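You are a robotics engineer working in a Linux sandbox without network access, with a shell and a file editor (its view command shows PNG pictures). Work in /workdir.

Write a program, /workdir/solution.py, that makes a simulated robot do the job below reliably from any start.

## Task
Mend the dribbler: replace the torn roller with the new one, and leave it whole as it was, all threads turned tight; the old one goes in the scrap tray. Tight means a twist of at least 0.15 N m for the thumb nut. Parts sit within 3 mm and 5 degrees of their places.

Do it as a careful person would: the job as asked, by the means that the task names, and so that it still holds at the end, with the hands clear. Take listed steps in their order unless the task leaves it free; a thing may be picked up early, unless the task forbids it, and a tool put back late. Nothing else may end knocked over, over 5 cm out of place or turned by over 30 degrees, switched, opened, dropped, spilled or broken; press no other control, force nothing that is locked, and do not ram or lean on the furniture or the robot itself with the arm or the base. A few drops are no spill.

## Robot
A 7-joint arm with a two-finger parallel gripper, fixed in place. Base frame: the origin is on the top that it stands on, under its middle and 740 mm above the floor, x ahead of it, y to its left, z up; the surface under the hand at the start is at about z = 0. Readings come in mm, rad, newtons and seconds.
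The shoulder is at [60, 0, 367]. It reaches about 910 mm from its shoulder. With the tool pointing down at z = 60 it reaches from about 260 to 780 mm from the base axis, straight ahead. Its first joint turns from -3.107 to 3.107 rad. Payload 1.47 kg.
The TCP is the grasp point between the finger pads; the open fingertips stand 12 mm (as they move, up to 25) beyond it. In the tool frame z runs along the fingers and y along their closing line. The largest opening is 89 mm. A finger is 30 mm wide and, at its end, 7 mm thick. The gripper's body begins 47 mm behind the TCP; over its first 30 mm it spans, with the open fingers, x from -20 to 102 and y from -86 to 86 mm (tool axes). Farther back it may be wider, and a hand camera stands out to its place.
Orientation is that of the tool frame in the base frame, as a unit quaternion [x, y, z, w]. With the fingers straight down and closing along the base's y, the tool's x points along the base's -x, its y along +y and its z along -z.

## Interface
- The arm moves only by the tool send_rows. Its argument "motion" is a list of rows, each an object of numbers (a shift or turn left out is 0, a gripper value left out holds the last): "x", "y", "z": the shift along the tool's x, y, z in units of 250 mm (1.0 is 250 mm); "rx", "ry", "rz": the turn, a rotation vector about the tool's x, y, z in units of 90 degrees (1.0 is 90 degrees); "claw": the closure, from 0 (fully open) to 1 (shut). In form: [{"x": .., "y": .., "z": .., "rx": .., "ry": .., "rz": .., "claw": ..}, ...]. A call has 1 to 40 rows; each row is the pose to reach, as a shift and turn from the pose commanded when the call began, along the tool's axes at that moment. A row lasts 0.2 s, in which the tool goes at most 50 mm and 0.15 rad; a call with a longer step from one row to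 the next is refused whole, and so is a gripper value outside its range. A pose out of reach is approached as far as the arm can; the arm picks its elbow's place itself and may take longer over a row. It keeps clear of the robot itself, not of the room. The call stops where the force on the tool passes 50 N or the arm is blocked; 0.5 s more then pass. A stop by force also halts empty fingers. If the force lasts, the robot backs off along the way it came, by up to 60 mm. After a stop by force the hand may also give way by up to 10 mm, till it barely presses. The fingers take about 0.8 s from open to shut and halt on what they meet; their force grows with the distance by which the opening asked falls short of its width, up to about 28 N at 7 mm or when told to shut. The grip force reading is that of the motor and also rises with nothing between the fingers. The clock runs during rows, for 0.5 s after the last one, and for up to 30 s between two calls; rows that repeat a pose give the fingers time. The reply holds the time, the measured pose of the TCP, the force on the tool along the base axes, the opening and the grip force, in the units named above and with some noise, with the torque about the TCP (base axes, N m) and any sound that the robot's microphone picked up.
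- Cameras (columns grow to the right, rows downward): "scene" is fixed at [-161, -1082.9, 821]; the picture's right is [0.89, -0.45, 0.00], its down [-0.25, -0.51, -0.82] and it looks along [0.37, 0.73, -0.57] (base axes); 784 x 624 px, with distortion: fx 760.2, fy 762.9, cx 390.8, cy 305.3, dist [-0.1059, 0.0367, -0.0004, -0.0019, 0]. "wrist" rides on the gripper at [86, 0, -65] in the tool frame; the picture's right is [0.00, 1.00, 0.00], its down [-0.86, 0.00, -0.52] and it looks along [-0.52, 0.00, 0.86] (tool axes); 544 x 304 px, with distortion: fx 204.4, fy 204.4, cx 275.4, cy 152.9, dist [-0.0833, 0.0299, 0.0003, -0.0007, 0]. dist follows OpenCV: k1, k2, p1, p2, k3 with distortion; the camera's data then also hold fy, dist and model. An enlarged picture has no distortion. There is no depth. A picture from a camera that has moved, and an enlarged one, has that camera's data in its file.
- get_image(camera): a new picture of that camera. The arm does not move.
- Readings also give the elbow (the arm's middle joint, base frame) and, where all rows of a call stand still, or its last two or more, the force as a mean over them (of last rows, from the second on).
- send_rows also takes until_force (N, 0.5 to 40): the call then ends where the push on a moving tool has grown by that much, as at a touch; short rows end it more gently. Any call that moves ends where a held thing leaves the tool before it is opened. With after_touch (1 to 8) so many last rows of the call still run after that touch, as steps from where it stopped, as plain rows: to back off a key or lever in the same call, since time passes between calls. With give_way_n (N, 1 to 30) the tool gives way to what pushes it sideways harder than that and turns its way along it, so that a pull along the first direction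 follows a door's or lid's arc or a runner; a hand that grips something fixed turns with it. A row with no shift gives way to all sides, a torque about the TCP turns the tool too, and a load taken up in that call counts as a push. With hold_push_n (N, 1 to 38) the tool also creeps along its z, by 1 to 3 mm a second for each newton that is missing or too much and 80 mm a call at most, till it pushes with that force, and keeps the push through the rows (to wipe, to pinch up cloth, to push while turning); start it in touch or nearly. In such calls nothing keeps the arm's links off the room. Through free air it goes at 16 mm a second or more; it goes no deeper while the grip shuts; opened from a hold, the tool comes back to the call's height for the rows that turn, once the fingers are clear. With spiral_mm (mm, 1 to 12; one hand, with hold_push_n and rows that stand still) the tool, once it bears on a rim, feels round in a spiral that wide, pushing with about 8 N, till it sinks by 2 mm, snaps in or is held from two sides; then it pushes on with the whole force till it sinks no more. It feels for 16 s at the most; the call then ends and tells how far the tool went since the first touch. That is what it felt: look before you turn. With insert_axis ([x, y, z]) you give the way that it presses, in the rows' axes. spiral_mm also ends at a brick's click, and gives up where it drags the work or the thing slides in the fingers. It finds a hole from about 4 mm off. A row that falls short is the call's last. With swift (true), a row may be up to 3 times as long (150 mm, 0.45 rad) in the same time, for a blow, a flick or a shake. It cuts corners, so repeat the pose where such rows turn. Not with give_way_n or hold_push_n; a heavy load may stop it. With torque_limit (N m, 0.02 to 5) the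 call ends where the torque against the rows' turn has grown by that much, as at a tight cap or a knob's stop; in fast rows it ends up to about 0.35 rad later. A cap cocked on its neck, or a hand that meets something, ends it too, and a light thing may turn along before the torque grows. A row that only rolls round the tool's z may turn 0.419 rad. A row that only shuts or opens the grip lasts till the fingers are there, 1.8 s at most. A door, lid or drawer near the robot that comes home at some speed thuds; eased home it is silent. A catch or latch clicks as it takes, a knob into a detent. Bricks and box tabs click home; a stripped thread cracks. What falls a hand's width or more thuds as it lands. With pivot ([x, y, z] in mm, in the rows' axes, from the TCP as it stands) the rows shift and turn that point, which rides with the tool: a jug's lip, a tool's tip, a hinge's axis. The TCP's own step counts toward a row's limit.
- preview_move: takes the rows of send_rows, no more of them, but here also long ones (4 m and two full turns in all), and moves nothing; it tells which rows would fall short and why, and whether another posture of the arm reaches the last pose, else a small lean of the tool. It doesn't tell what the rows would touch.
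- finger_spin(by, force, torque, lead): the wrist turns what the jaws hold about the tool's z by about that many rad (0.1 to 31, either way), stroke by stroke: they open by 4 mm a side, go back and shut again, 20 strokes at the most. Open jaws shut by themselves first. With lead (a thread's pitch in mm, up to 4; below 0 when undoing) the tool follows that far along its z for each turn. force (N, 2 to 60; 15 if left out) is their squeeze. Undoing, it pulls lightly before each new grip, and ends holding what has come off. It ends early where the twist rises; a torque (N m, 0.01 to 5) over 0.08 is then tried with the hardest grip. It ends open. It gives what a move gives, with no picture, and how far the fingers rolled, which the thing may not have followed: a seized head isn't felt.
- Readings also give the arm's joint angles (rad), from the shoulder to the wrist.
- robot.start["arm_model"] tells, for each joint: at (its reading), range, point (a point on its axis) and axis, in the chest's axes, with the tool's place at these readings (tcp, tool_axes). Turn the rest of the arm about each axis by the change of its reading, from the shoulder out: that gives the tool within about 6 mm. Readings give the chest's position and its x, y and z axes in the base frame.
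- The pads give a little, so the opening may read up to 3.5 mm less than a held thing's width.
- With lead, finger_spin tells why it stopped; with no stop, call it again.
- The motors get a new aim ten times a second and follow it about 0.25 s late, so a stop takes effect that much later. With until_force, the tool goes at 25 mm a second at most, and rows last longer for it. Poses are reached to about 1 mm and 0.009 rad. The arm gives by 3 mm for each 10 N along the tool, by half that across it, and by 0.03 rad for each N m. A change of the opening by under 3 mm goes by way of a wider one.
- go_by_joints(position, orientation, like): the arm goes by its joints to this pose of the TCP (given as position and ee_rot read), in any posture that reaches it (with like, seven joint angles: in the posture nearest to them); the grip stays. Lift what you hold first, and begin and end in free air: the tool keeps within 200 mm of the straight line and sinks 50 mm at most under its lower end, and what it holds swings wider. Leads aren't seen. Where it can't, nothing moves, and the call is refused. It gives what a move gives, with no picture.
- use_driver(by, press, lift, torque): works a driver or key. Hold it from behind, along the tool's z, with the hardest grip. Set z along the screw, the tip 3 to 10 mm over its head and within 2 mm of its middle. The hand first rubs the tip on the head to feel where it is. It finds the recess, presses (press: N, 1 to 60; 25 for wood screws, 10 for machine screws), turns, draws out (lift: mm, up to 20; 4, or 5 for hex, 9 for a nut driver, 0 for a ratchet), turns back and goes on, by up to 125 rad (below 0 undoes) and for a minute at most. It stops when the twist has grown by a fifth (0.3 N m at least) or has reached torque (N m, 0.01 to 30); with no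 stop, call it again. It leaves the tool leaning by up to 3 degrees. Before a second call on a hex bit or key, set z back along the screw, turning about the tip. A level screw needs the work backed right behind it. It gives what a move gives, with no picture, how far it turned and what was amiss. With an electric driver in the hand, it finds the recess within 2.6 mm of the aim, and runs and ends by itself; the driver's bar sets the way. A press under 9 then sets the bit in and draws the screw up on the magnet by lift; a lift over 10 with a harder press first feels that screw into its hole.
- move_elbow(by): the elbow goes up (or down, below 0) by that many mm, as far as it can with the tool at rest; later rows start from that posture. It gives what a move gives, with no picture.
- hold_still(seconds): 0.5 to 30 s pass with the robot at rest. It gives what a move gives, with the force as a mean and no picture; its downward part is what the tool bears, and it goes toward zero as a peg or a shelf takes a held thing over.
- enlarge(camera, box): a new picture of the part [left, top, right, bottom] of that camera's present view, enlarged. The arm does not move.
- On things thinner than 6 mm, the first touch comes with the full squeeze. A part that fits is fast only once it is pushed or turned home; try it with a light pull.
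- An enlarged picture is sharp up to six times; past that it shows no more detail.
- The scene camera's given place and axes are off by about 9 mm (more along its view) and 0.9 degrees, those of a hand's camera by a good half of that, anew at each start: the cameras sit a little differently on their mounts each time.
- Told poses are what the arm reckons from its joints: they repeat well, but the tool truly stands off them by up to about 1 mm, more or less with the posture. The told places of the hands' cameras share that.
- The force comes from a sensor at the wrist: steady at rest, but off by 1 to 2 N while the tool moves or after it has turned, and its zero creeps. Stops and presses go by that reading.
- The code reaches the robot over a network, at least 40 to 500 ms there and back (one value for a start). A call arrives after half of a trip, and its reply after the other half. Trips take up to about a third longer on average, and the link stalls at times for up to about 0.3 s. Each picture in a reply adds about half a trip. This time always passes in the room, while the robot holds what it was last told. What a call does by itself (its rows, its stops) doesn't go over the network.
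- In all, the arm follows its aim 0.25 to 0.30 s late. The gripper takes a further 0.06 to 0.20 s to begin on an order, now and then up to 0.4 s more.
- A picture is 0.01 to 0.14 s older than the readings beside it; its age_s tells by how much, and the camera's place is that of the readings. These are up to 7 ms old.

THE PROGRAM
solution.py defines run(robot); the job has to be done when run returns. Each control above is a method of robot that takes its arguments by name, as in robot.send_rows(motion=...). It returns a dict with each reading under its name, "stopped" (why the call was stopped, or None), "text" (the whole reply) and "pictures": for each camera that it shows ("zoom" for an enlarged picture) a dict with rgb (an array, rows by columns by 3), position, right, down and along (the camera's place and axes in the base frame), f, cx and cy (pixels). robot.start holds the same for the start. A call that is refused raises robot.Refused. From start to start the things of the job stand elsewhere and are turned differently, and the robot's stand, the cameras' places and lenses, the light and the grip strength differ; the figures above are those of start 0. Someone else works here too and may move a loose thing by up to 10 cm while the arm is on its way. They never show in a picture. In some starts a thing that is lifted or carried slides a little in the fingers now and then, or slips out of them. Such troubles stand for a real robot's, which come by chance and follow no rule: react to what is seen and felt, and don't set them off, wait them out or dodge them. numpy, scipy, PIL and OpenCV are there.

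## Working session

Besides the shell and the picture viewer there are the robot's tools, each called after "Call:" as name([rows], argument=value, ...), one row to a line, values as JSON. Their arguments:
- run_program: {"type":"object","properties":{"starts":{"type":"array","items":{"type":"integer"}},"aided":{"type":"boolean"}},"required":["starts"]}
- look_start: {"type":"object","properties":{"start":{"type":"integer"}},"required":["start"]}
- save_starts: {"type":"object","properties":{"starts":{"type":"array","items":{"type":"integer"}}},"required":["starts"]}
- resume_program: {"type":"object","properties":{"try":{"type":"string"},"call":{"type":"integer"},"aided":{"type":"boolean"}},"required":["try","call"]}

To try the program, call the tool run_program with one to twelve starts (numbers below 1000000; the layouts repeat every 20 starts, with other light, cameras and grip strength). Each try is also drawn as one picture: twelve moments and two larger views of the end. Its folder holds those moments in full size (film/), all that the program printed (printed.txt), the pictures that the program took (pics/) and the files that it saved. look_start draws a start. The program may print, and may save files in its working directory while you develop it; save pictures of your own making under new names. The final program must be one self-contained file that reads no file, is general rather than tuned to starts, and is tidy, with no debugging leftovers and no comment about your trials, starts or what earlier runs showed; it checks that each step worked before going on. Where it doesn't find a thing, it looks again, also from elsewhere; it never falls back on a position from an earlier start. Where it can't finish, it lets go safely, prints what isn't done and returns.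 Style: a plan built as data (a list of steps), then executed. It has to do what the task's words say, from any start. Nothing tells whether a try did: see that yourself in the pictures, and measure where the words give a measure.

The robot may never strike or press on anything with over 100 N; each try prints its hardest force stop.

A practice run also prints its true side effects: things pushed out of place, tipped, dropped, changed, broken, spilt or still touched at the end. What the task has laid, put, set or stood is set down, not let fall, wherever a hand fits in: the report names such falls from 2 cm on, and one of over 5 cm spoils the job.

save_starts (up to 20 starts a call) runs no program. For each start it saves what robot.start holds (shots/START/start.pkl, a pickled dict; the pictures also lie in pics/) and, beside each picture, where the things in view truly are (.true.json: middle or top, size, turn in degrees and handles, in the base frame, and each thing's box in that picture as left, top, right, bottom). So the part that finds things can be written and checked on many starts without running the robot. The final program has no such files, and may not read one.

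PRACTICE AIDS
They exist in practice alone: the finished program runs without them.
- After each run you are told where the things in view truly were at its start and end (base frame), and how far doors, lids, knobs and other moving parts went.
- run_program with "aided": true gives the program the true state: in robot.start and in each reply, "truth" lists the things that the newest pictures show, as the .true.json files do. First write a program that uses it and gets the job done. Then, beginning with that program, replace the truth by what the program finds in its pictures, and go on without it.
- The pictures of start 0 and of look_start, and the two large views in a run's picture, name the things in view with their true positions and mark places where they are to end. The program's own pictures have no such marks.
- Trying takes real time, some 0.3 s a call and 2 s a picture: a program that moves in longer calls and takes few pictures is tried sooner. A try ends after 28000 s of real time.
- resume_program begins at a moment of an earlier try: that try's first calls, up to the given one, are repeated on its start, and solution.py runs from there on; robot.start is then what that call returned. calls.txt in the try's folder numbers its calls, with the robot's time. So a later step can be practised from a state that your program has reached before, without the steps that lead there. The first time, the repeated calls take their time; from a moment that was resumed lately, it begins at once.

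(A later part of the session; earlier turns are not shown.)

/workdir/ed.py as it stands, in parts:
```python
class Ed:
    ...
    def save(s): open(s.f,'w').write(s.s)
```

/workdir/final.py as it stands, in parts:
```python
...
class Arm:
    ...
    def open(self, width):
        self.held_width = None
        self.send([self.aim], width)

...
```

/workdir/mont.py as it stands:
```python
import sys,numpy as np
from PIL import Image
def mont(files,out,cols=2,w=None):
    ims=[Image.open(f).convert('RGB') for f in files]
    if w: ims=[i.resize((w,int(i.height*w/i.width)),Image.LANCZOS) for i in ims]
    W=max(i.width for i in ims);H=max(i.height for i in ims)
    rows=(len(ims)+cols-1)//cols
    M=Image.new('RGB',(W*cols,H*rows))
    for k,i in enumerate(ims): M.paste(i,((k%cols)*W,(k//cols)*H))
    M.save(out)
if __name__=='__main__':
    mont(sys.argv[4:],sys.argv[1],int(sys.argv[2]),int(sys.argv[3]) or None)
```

Call:
run_program(starts=[2000,2001,2002,2003,2004,2005,2006,2007,2008,2009])

```text
start 2000: the program ran to its end; ended at 526 s after 326 calls; force stops 0; side effects: none; picture: runs/044_start2000/film.png
truly, at the start (base frame, mm): new roller middle [286.0, -412.0, 28.0], turned -154.0 degrees; drive gear middle [270.0, -275.0, 84.0], turned -90.0 degrees; side plate middle [270.0, -299.0, 98.0], turned -90.0 degrees; thumb nut middle [270.0, -323.0, 104.0], turned -90.0 degrees; torn roller middle [270.0, -275.0, 49.0], turned -90.0 degrees; scrap tray top [276.0, -35.0, 4.0], turned -102.0 degrees; leaflet middle [505.0, -308.0, 133.0], turned -92.0 degrees; scrap tray middle [276.0, -35.0, 15.0], turned -102.0 degrees
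truly, at the end (base frame, mm): new roller middle [270.0, -275.0, 49.0], turned -177.0 degrees; drive gear middle [270.0, -275.0, 84.0], turned -91.0 degrees; side plate middle [270.0, -299.0, 98.0], turned -90.0 degrees; thumb nut middle [270.0, -323.0, 104.0], turned -109.0 degrees; torn roller middle [309.0, -40.0, 32.0], turned -8.0 degrees; scrap tray top [275.0, -35.0, 4.0], turned -102.0 degrees; leaflet middle [505.0, -308.0, 133.0], turned -92.0 degrees; scrap tray middle [275.0, -35.0, 15.0], turned -102.0 degrees
lay the thumb nut aside: the part slipped out of the fingers
The dribbler is mended and the torn roller is in the scrap tray.

start 2001: the program ran to its end; ended at 611 s after 299 calls; force stops 0; side effects: none; picture: runs/044_start2001/film.png
truly, at the start (base frame, mm): new roller middle [430.0, -73.0, 28.0], turned -117.0 degrees; drive gear middle [385.0, -145.0, 84.0], turned -45.0 degrees; side plate middle [402.0, -162.0, 98.0], turned -45.0 degrees; thumb nut middle [419.0, -179.0, 104.0], turned -45.0 degrees; torn roller middle [385.0, -145.0, 49.0], turned -45.0 degrees; scrap tray top [313.0, -30.0, 4.0], turned -64.0 degrees; leaflet middle [550.0, 50.0, 133.0], turned -51.0 degrees; scrap tray middle [313.0, -30.0, 15.0], turned -64.0 degrees
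truly, at the end (base frame, mm): new roller middle [386.0, -145.0, 49.0], turned 155.0 degrees; drive gear middle [386.0, -145.0, 84.0], turned -45.0 degrees; side plate middle [403.0, -162.0, 98.0], turned -45.0 degrees; thumb nut middle [419.0, -179.0, 104.0], turned 128.0 degrees; torn roller middle [338.0, -28.0, 32.0], turned -6.0 degrees; scrap tray top [313.0, -30.0, 4.0], turned -64.0 degrees; scrap tray middle [313.0, -30.0, 15.0], turned -64.0 degrees; leaflet middle [550.0, 50.0, 133.0], turned -51.0 degrees
The dribbler is mended and the torn roller is in the scrap tray.

start 2002: the program ran to its end; ended at 574 s after 305 calls; force stops 0; side effects: none; picture: runs/044_start2002/film.png
truly, at the start (base frame, mm): new roller middle [294.0, -248.0, 28.0], turned -167.0 degrees; drive gear middle [230.0, -425.0, 84.0], turned 90.0 degrees; side plate middle [230.0, -401.0, 98.0], turned 90.0 degrees; thumb nut middle [230.0, -377.0, 104.0], turned 90.0 degrees; torn roller middle [230.0, -425.0, 49.0], turned 90.0 degrees; scrap tray top [304.0, -597.0, 4.0], turned 117.0 degrees; leaflet middle [-36.0, -467.0, 133.0], turned 98.0 degrees; scrap tray middle [304.0, -597.0, 15.0], turned 117.0 degrees
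truly, at the end (base frame, mm): new roller middle [230.0, -425.0, 49.0], turned 151.0 degrees; drive gear middle [231.0, -425.0, 84.0], turned 83.0 degrees; side plate middle [230.0, -401.0, 98.0], turned 90.0 degrees; thumb nut middle [230.0, -377.0, 104.0], turned -114.0 degrees; torn roller middle [304.0, -592.0, 32.0], turned 108.0 degrees; scrap tray top [304.0, -598.0, 4.0], turned 117.0 degrees; leaflet middle [-36.0, -467.0, 133.0], turned 98.0 degrees; scrap tray middle [304.0, -598.0, 15.0], turned 117.0 degrees
The dribbler is mended and the torn roller is in the scrap tray.

start 2003: the program ran to its end; ended at 494 s after 302 calls; force stops 0; side effects: none; picture: runs/044_start2003/film.png
truly, at the start (base frame, mm): new roller middle [422.0, -195.0, 28.0], turned 142.0 degrees; drive gear middle [421.0, -39.0, 84.0], turned -45.0 degrees; side plate middle [438.0, -56.0, 98.0], turned -45.0 degrees; thumb nut middle [455.0, -73.0, 104.0], turned -45.0 degrees; torn roller middle [421.0, -39.0, 49.0], turned -45.0 degrees; scrap tray top [291.0, 121.0, 4.0], turned -82.0 degrees; leaflet middle [586.0, 158.0, 133.0], turned -47.0 degrees; scrap tray middle [291.0, 121.0, 15.0], turned -82.0 degrees
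truly, at the end (base frame, mm): new roller middle [421.0, -39.0, 49.0], turned 126.0 degrees; drive gear middle [421.0, -39.0, 84.0], turned -18.0 degrees; side plate middle [438.0, -56.0, 98.0], turned -44.0 degrees; thumb nut middle [455.0, -73.0, 104.0], turned 128.0 degrees; torn roller middle [308.0, 130.0, 32.0], turned 28.0 degrees; scrap tray top [291.0, 121.0, 4.0], turned -82.0 degrees; leaflet middle [586.0, 158.0, 133.0], turned -47.0 degrees; scrap tray middle [291.0, 121.0, 15.0], turned -82.0 degrees
The dribbler is mended and the torn roller is in the scrap tray.

start 2004: the program ran to its end; ended at 465 s after 294 calls; force stops 0; side effects: none; picture: runs/044_start2004/film.png
truly, at the start (base frame, mm): new roller middle [468.0, 157.0, 28.0], turned -95.0 degrees; drive gear middle [325.0, 170.0, 84.0], turned 0.0 degrees; side plate middle [349.0, 170.0, 98.0], turned 0.0 degrees; thumb nut middle [373.0, 170.0, 104.0], turned 0.0 degrees; torn roller middle [325.0, 170.0, 49.0], turned 0.0 degrees; scrap tray top [196.0, 141.0, 4.0], turned 8.0 degrees; leaflet middle [325.0, 418.0, 133.0], turned -3.0 degrees
truly, at the end (base frame, mm): new roller middle [325.0, 170.0, 49.0], turned -107.0 degrees; drive gear middle [325.0, 170.0, 84.0], turned 0.0 degrees; side plate middle [349.0, 170.0, 98.0], turned 0.0 degrees; thumb nut middle [373.0, 170.0, 104.0], turned 179.0 degrees; torn roller middle [217.0, 171.0, 32.0], turned 48.0 degrees; scrap tray top [196.0, 141.0, 4.0], turned 8.0 degrees; scrap tray middle [196.0, 141.0, 15.0], turned 8.0 degrees; leaflet middle [325.0, 418.0, 133.0], turned -3.0 degrees
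The dribbler is mended and the torn roller is in the scrap tray.

start 2005: the program ran to its end; ended at 577 s after 294 calls; force stops 0; side effects: none; picture: runs/044_start2005/film.png
truly, at the start (base frame, mm): new roller middle [431.0, -187.0, 28.0], turned -14.0 degrees; drive gear middle [527.0, -145.0, 84.0], turned -45.0 degrees; side plate middle [544.0, -162.0, 98.0], turned -45.0 degrees; thumb nut middle [561.0, -179.0, 104.0], turned -45.0 degrees; torn roller middle [527.0, -145.0, 49.0], turned -45.0 degrees; scrap tray top [409.0, 35.0, 4.0], turned -72.0 degrees; scrap tray middle [409.0, 35.0, 15.0], turned -72.0 degrees; leaflet middle [719.0, 71.0, 133.0], turned -51.0 degrees
truly, at the end (base frame, mm): new roller middle [527.0, -145.0, 49.0], turned 3.0 degrees; drive gear middle [527.0, -144.0, 84.0], turned -45.0 degrees; side plate middle [544.0, -162.0, 98.0], turned -45.0 degrees; thumb nut middle [561.0, -179.0, 104.0], turned 118.0 degrees; torn roller middle [410.0, 36.0, 32.0], turned 7.0 degrees; scrap tray top [409.0, 35.0, 4.0], turned -72.0 degrees; leaflet middle [719.0, 71.0, 133.0], turned -51.0 degrees; scrap tray middle [409.0, 35.0, 15.0], turned -72.0 degrees
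The dribbler is mended and the torn roller is in the scrap tray.

start 2006: the program ran to its end; ended at 782 s after 427 calls; force stops 0; side effects: none; picture: runs/044_start2006/film.png
truly, at the start (base frame, mm): new roller middle [539.0, -274.0, 28.0], turned 95.0 degrees; drive gear middle [491.0, -109.0, 84.0], turned -45.0 degrees; side plate middle [508.0, -126.0, 98.0], turned -45.0 degrees; thumb nut middle [525.0, -143.0, 104.0], turned -45.0 degrees; torn roller middle [491.0, -109.0, 49.0], turned -45.0 degrees; scrap tray top [349.0, 39.0, 4.0], turned -61.0 degrees; scrap tray middle [349.0, 39.0, 15.0], turned -61.0 degrees; leaflet middle [698.0, 42.0, 133.0], turned -49.0 degrees
truly, at the end (base frame, mm): new roller middle [491.0, -109.0, 49.0], turned 80.0 degrees; drive gear middle [492.0, -110.0, 84.0], turned -39.0 degrees; side plate middle [508.0, -127.0, 98.0], turned -45.0 degrees; thumb nut middle [525.0, -143.0, 104.0], turned 121.0 degrees; torn roller middle [354.0, 42.0, 32.0], turned -103.0 degrees; scrap tray top [349.0, 40.0, 4.0], turned -61.0 degrees; leaflet middle [698.0, 42.0, 133.0], turned -49.0 degrees; scrap tray middle [349.0, 40.0, 15.0], turned -61.0 degrees
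put the torn roller in the scrap tray: the part slipped out of the fingers
put the torn roller in the scrap tray: the part slipped out of the fingers
The dribbler is mended and the torn roller is in the scrap tray.

start 2007: the program ran to its end; ended at 519 s after 299 calls; force stops 0; side effects: none; picture: runs/044_start2007/film.png
truly, at the start (base frame, mm): new roller middle [371.0, -68.0, 28.0], turned -43.0 degrees; drive gear middle [492.0, -180.0, 84.0], turned -45.0 degrees; side plate middle [508.0, -197.0, 98.0], turned -45.0 degrees; thumb nut middle [525.0, -214.0, 104.0], turned -45.0 degrees; torn roller middle [492.0, -180.0, 49.0], turned -45.0 degrees; scrap tray top [289.0, -126.0, 4.0], turned -43.0 degrees; scrap tray middle [289.0, -126.0, 15.0], turned -43.0 degrees
truly, at the end (base frame, mm): new roller middle [491.0, -180.0, 49.0], turned -76.0 degrees; drive gear middle [492.0, -180.0, 84.0], turned -49.0 degrees; side plate middle [509.0, -197.0, 98.0], turned -45.0 degrees; thumb nut middle [525.0, -214.0, 104.0], turned 123.0 degrees; torn roller middle [306.0, -135.0, 32.0], turned -29.0 degrees; scrap tray top [290.0, -126.0, 4.0], turned -43.0 degrees; leaflet middle [692.0, -127.0, 133.0], turned -37.0 degrees; scrap tray middle [290.0, -126.0, 15.0], turned -43.0 degrees
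The dribbler is mended and the torn roller is in the scrap tray.

start 2008: the program ran to its end; ended at 527 s after 298 calls; force stops 0; side effects: none; picture: runs/044_start2008/film.png
truly, at the start (base frame, mm): new roller middle [194.0, -470.0, 28.0], turned -135.0 degrees; drive gear middle [170.0, -325.0, 84.0], turned -90.0 degrees; side plate middle [170.0, -349.0, 98.0], turned -90.0 degrees; thumb nut middle [170.0, -373.0, 104.0], turned -90.0 degrees; torn roller middle [170.0, -325.0, 49.0], turned -90.0 degrees; scrap tray top [176.0, -166.0, 4.0], turned -79.0 degrees; leaflet middle [451.0, -329.0, 133.0], turned -103.0 degrees; scrap tray middle [176.0, -166.0, 15.0], turned -79.0 degrees
truly, at the end (base frame, mm): new roller middle [170.0, -325.0, 49.0], turned -157.0 degrees; drive gear middle [170.0, -325.0, 84.0], turned -90.0 degrees; side plate middle [170.0, -349.0, 98.0], turned -90.0 degrees; thumb nut middle [170.0, -373.0, 104.0], turned 87.0 degrees; torn roller middle [196.0, -194.0, 32.0], turned -55.0 degrees; scrap tray top [176.0, -166.0, 4.0], turned -79.0 degrees; scrap tray middle [176.0, -166.0, 15.0], turned -79.0 degrees; leaflet middle [451.0, -329.0, 133.0], turned -103.0 degrees
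The dribbler is mended and the torn roller is in the scrap tray.

start 2009: the program ran to its end; ended at 543 s after 327 calls; force stops 0; side effects: none; picture: runs/044_start2009/film.png
truly, at the start (base frame, mm): new roller middle [739.0, -339.0, 28.0], turned 19.0 degrees; drive gear middle [527.0, -145.0, 84.0], turned -45.0 degrees; side plate middle [544.0, -162.0, 98.0], turned -45.0 degrees; thumb nut middle [561.0, -179.0, 104.0], turned -45.0 degrees; torn roller middle [527.0, -145.0, 49.0], turned -45.0 degrees; scrap tray top [315.0, -52.0, 4.0], turned -63.0 degrees; leaflet middle [703.0, 51.0, 133.0], turned -35.0 degrees; scrap tray middle [315.0, -52.0, 15.0], turned -63.0 degrees
truly, at the end (base frame, mm): new roller middle [526.0, -145.0, 49.0], turned -22.0 degrees; drive gear middle [527.0, -145.0, 84.0], turned -43.0 degrees; side plate middle [544.0, -162.0, 98.0], turned -45.0 degrees; thumb nut middle [561.0, -179.0, 104.0], turned 120.0 degrees; torn roller middle [336.0, -51.0, 32.0], turned -10.0 degrees; scrap tray top [315.0, -52.0, 4.0], turned -63.0 degrees; leaflet middle [703.0, 51.0, 133.0], turned -35.0 degrees; scrap tray middle [315.0, -52.0, 15.0], turned -63.0 degrees
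The dribbler is mended and the torn roller is in the scrap tray.
```

```bash
cd /workdir && cmp final.py solution.py && cp final.py bak/final_044.py && python3 - <<'EOF'
from PIL import Image
import glob
fs=sorted(glob.glob('runs/044_start*/film.png'))
ims=[Image.open(f).convert('RGB').crop((0,600,1280,1000)).resize((960,300)) for f in fs]
M=Image.new('RGB',(1920,1500))
for k,i in enumerate(ims): M.paste(i,((k%2)*960,(k//2)*300))
M.save('/tmp/a.png')
EOF
```

```text
(no output)
```

View /tmp/a.png

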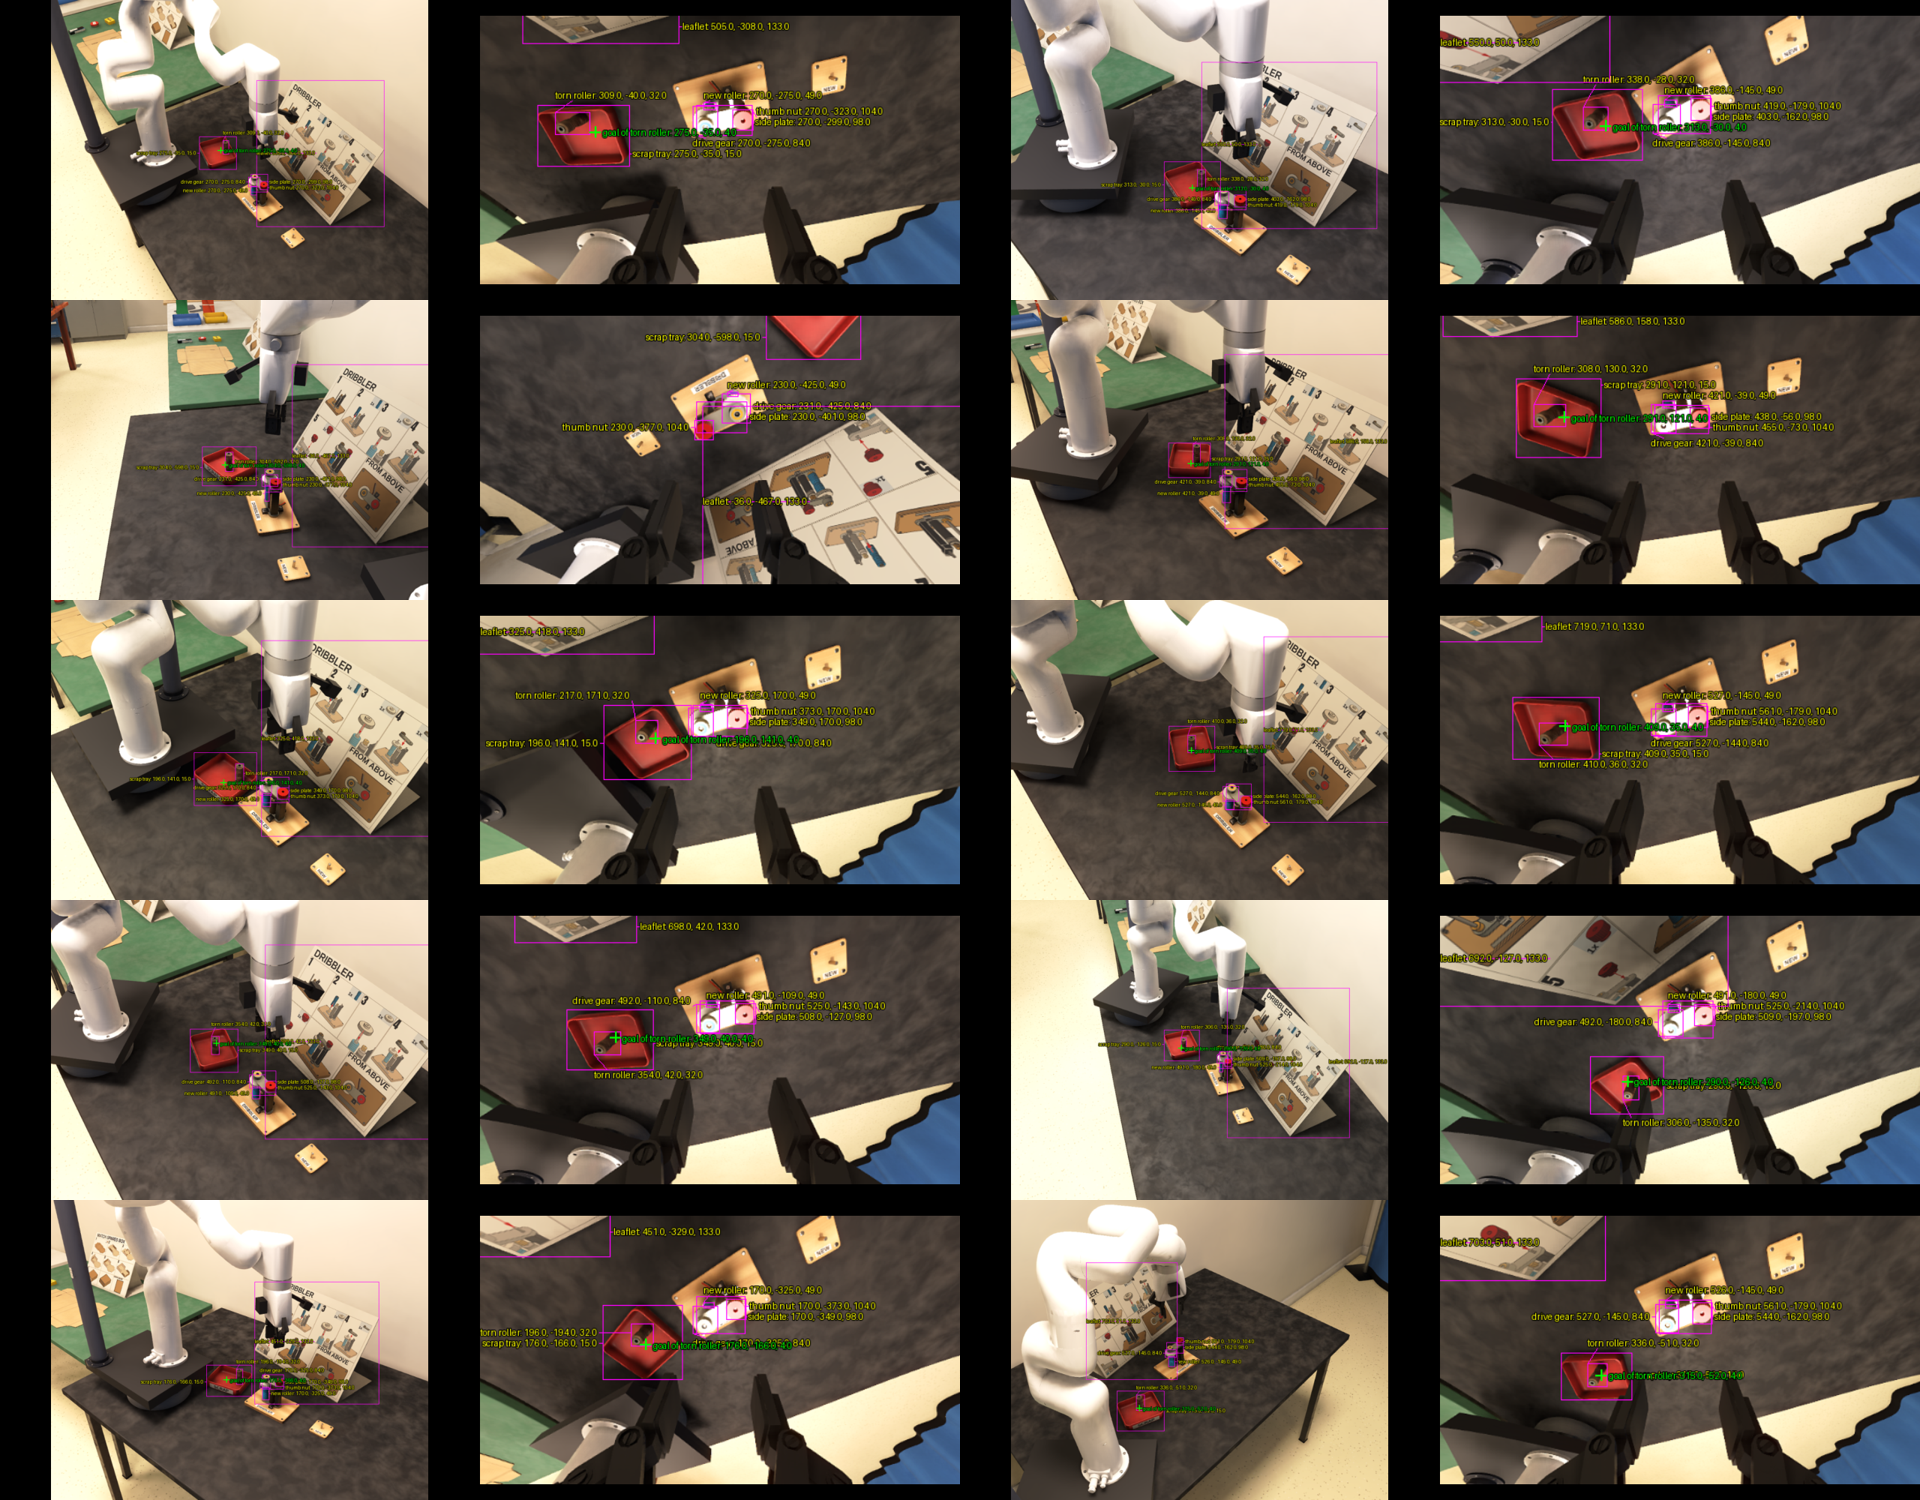

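```bash
cd /workdir && python3 mont.py /tmp/a.png 5 380 $(for d in runs/044_start*; do ls $d/pics/*zoom.png | tail -2 | head -1; done); cmp solution.py runs/044_start2009/solution.py && echo same; grep -n -E "truth|\bopen\(['\"]|imwrite|pickle|json|print\(" solution.py; tail -62 solution.py | head -24
```

```text
same
1550:        print(f"{title}: {trouble}")
1577:        print("Not done: " + "; ".join(step.title for step in undone))
1579:        print("The dribbler is mended and the torn roller is in the scrap tray.")
        self.arm.to_height(max(self.arm.position[2], CLEAR + 130))


# The steps after a vital one depend on it.
Step = namedtuple("Step", "title action parts vital", defaults=((), True))

PLAN = [
    Step("find the dribbler", Job.find_dribbler),
    Step("measure the dribbler", Job.measure_dribbler),
    Step("find the tray and the new roller", Job.survey),
    Step("unscrew the thumb nut", Job.unscrew),
    Step("lay the thumb nut aside", Job.park, [NUT]),
    Step("lay the side plate aside", Job.park, [PLATE]),
    Step("lay the drive gear aside", Job.park, [GEAR]),
    Step("take the torn roller off", Job.take, [TORN]),
    Step("put the torn roller in the scrap tray", Job.scrap, [TORN], vital=False),
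    Step("fit the new roller", Job.fit, [NEW]),
    Step("fit the drive gear", Job.fit, [GEAR]),
    Step("fit the side plate", Job.fit, [PLATE]),
    Step("start the thumb nut on its thread", Job.start_nut),
    Step("run the thumb nut down", Job.run_down_nut),
    Step("tighten the thumb nut", Job.tighten_nut),
    Step("check the dribbler with the hand clear", Job.inspect),
]
```

View /tmp/a.png

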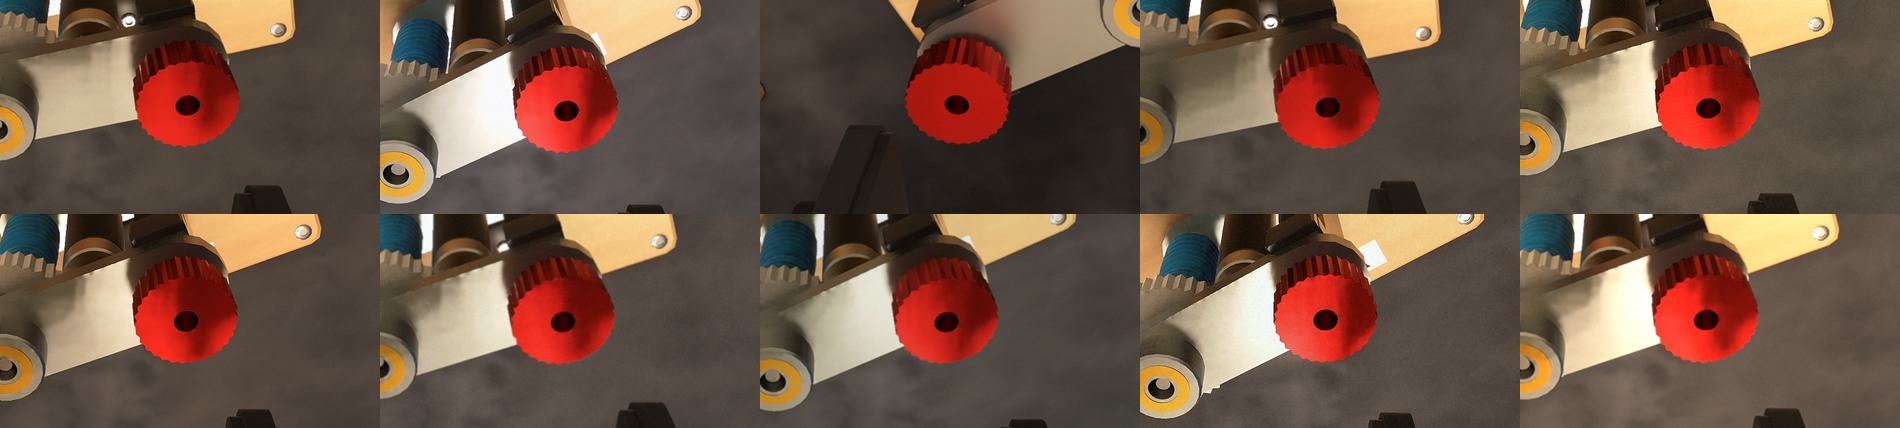

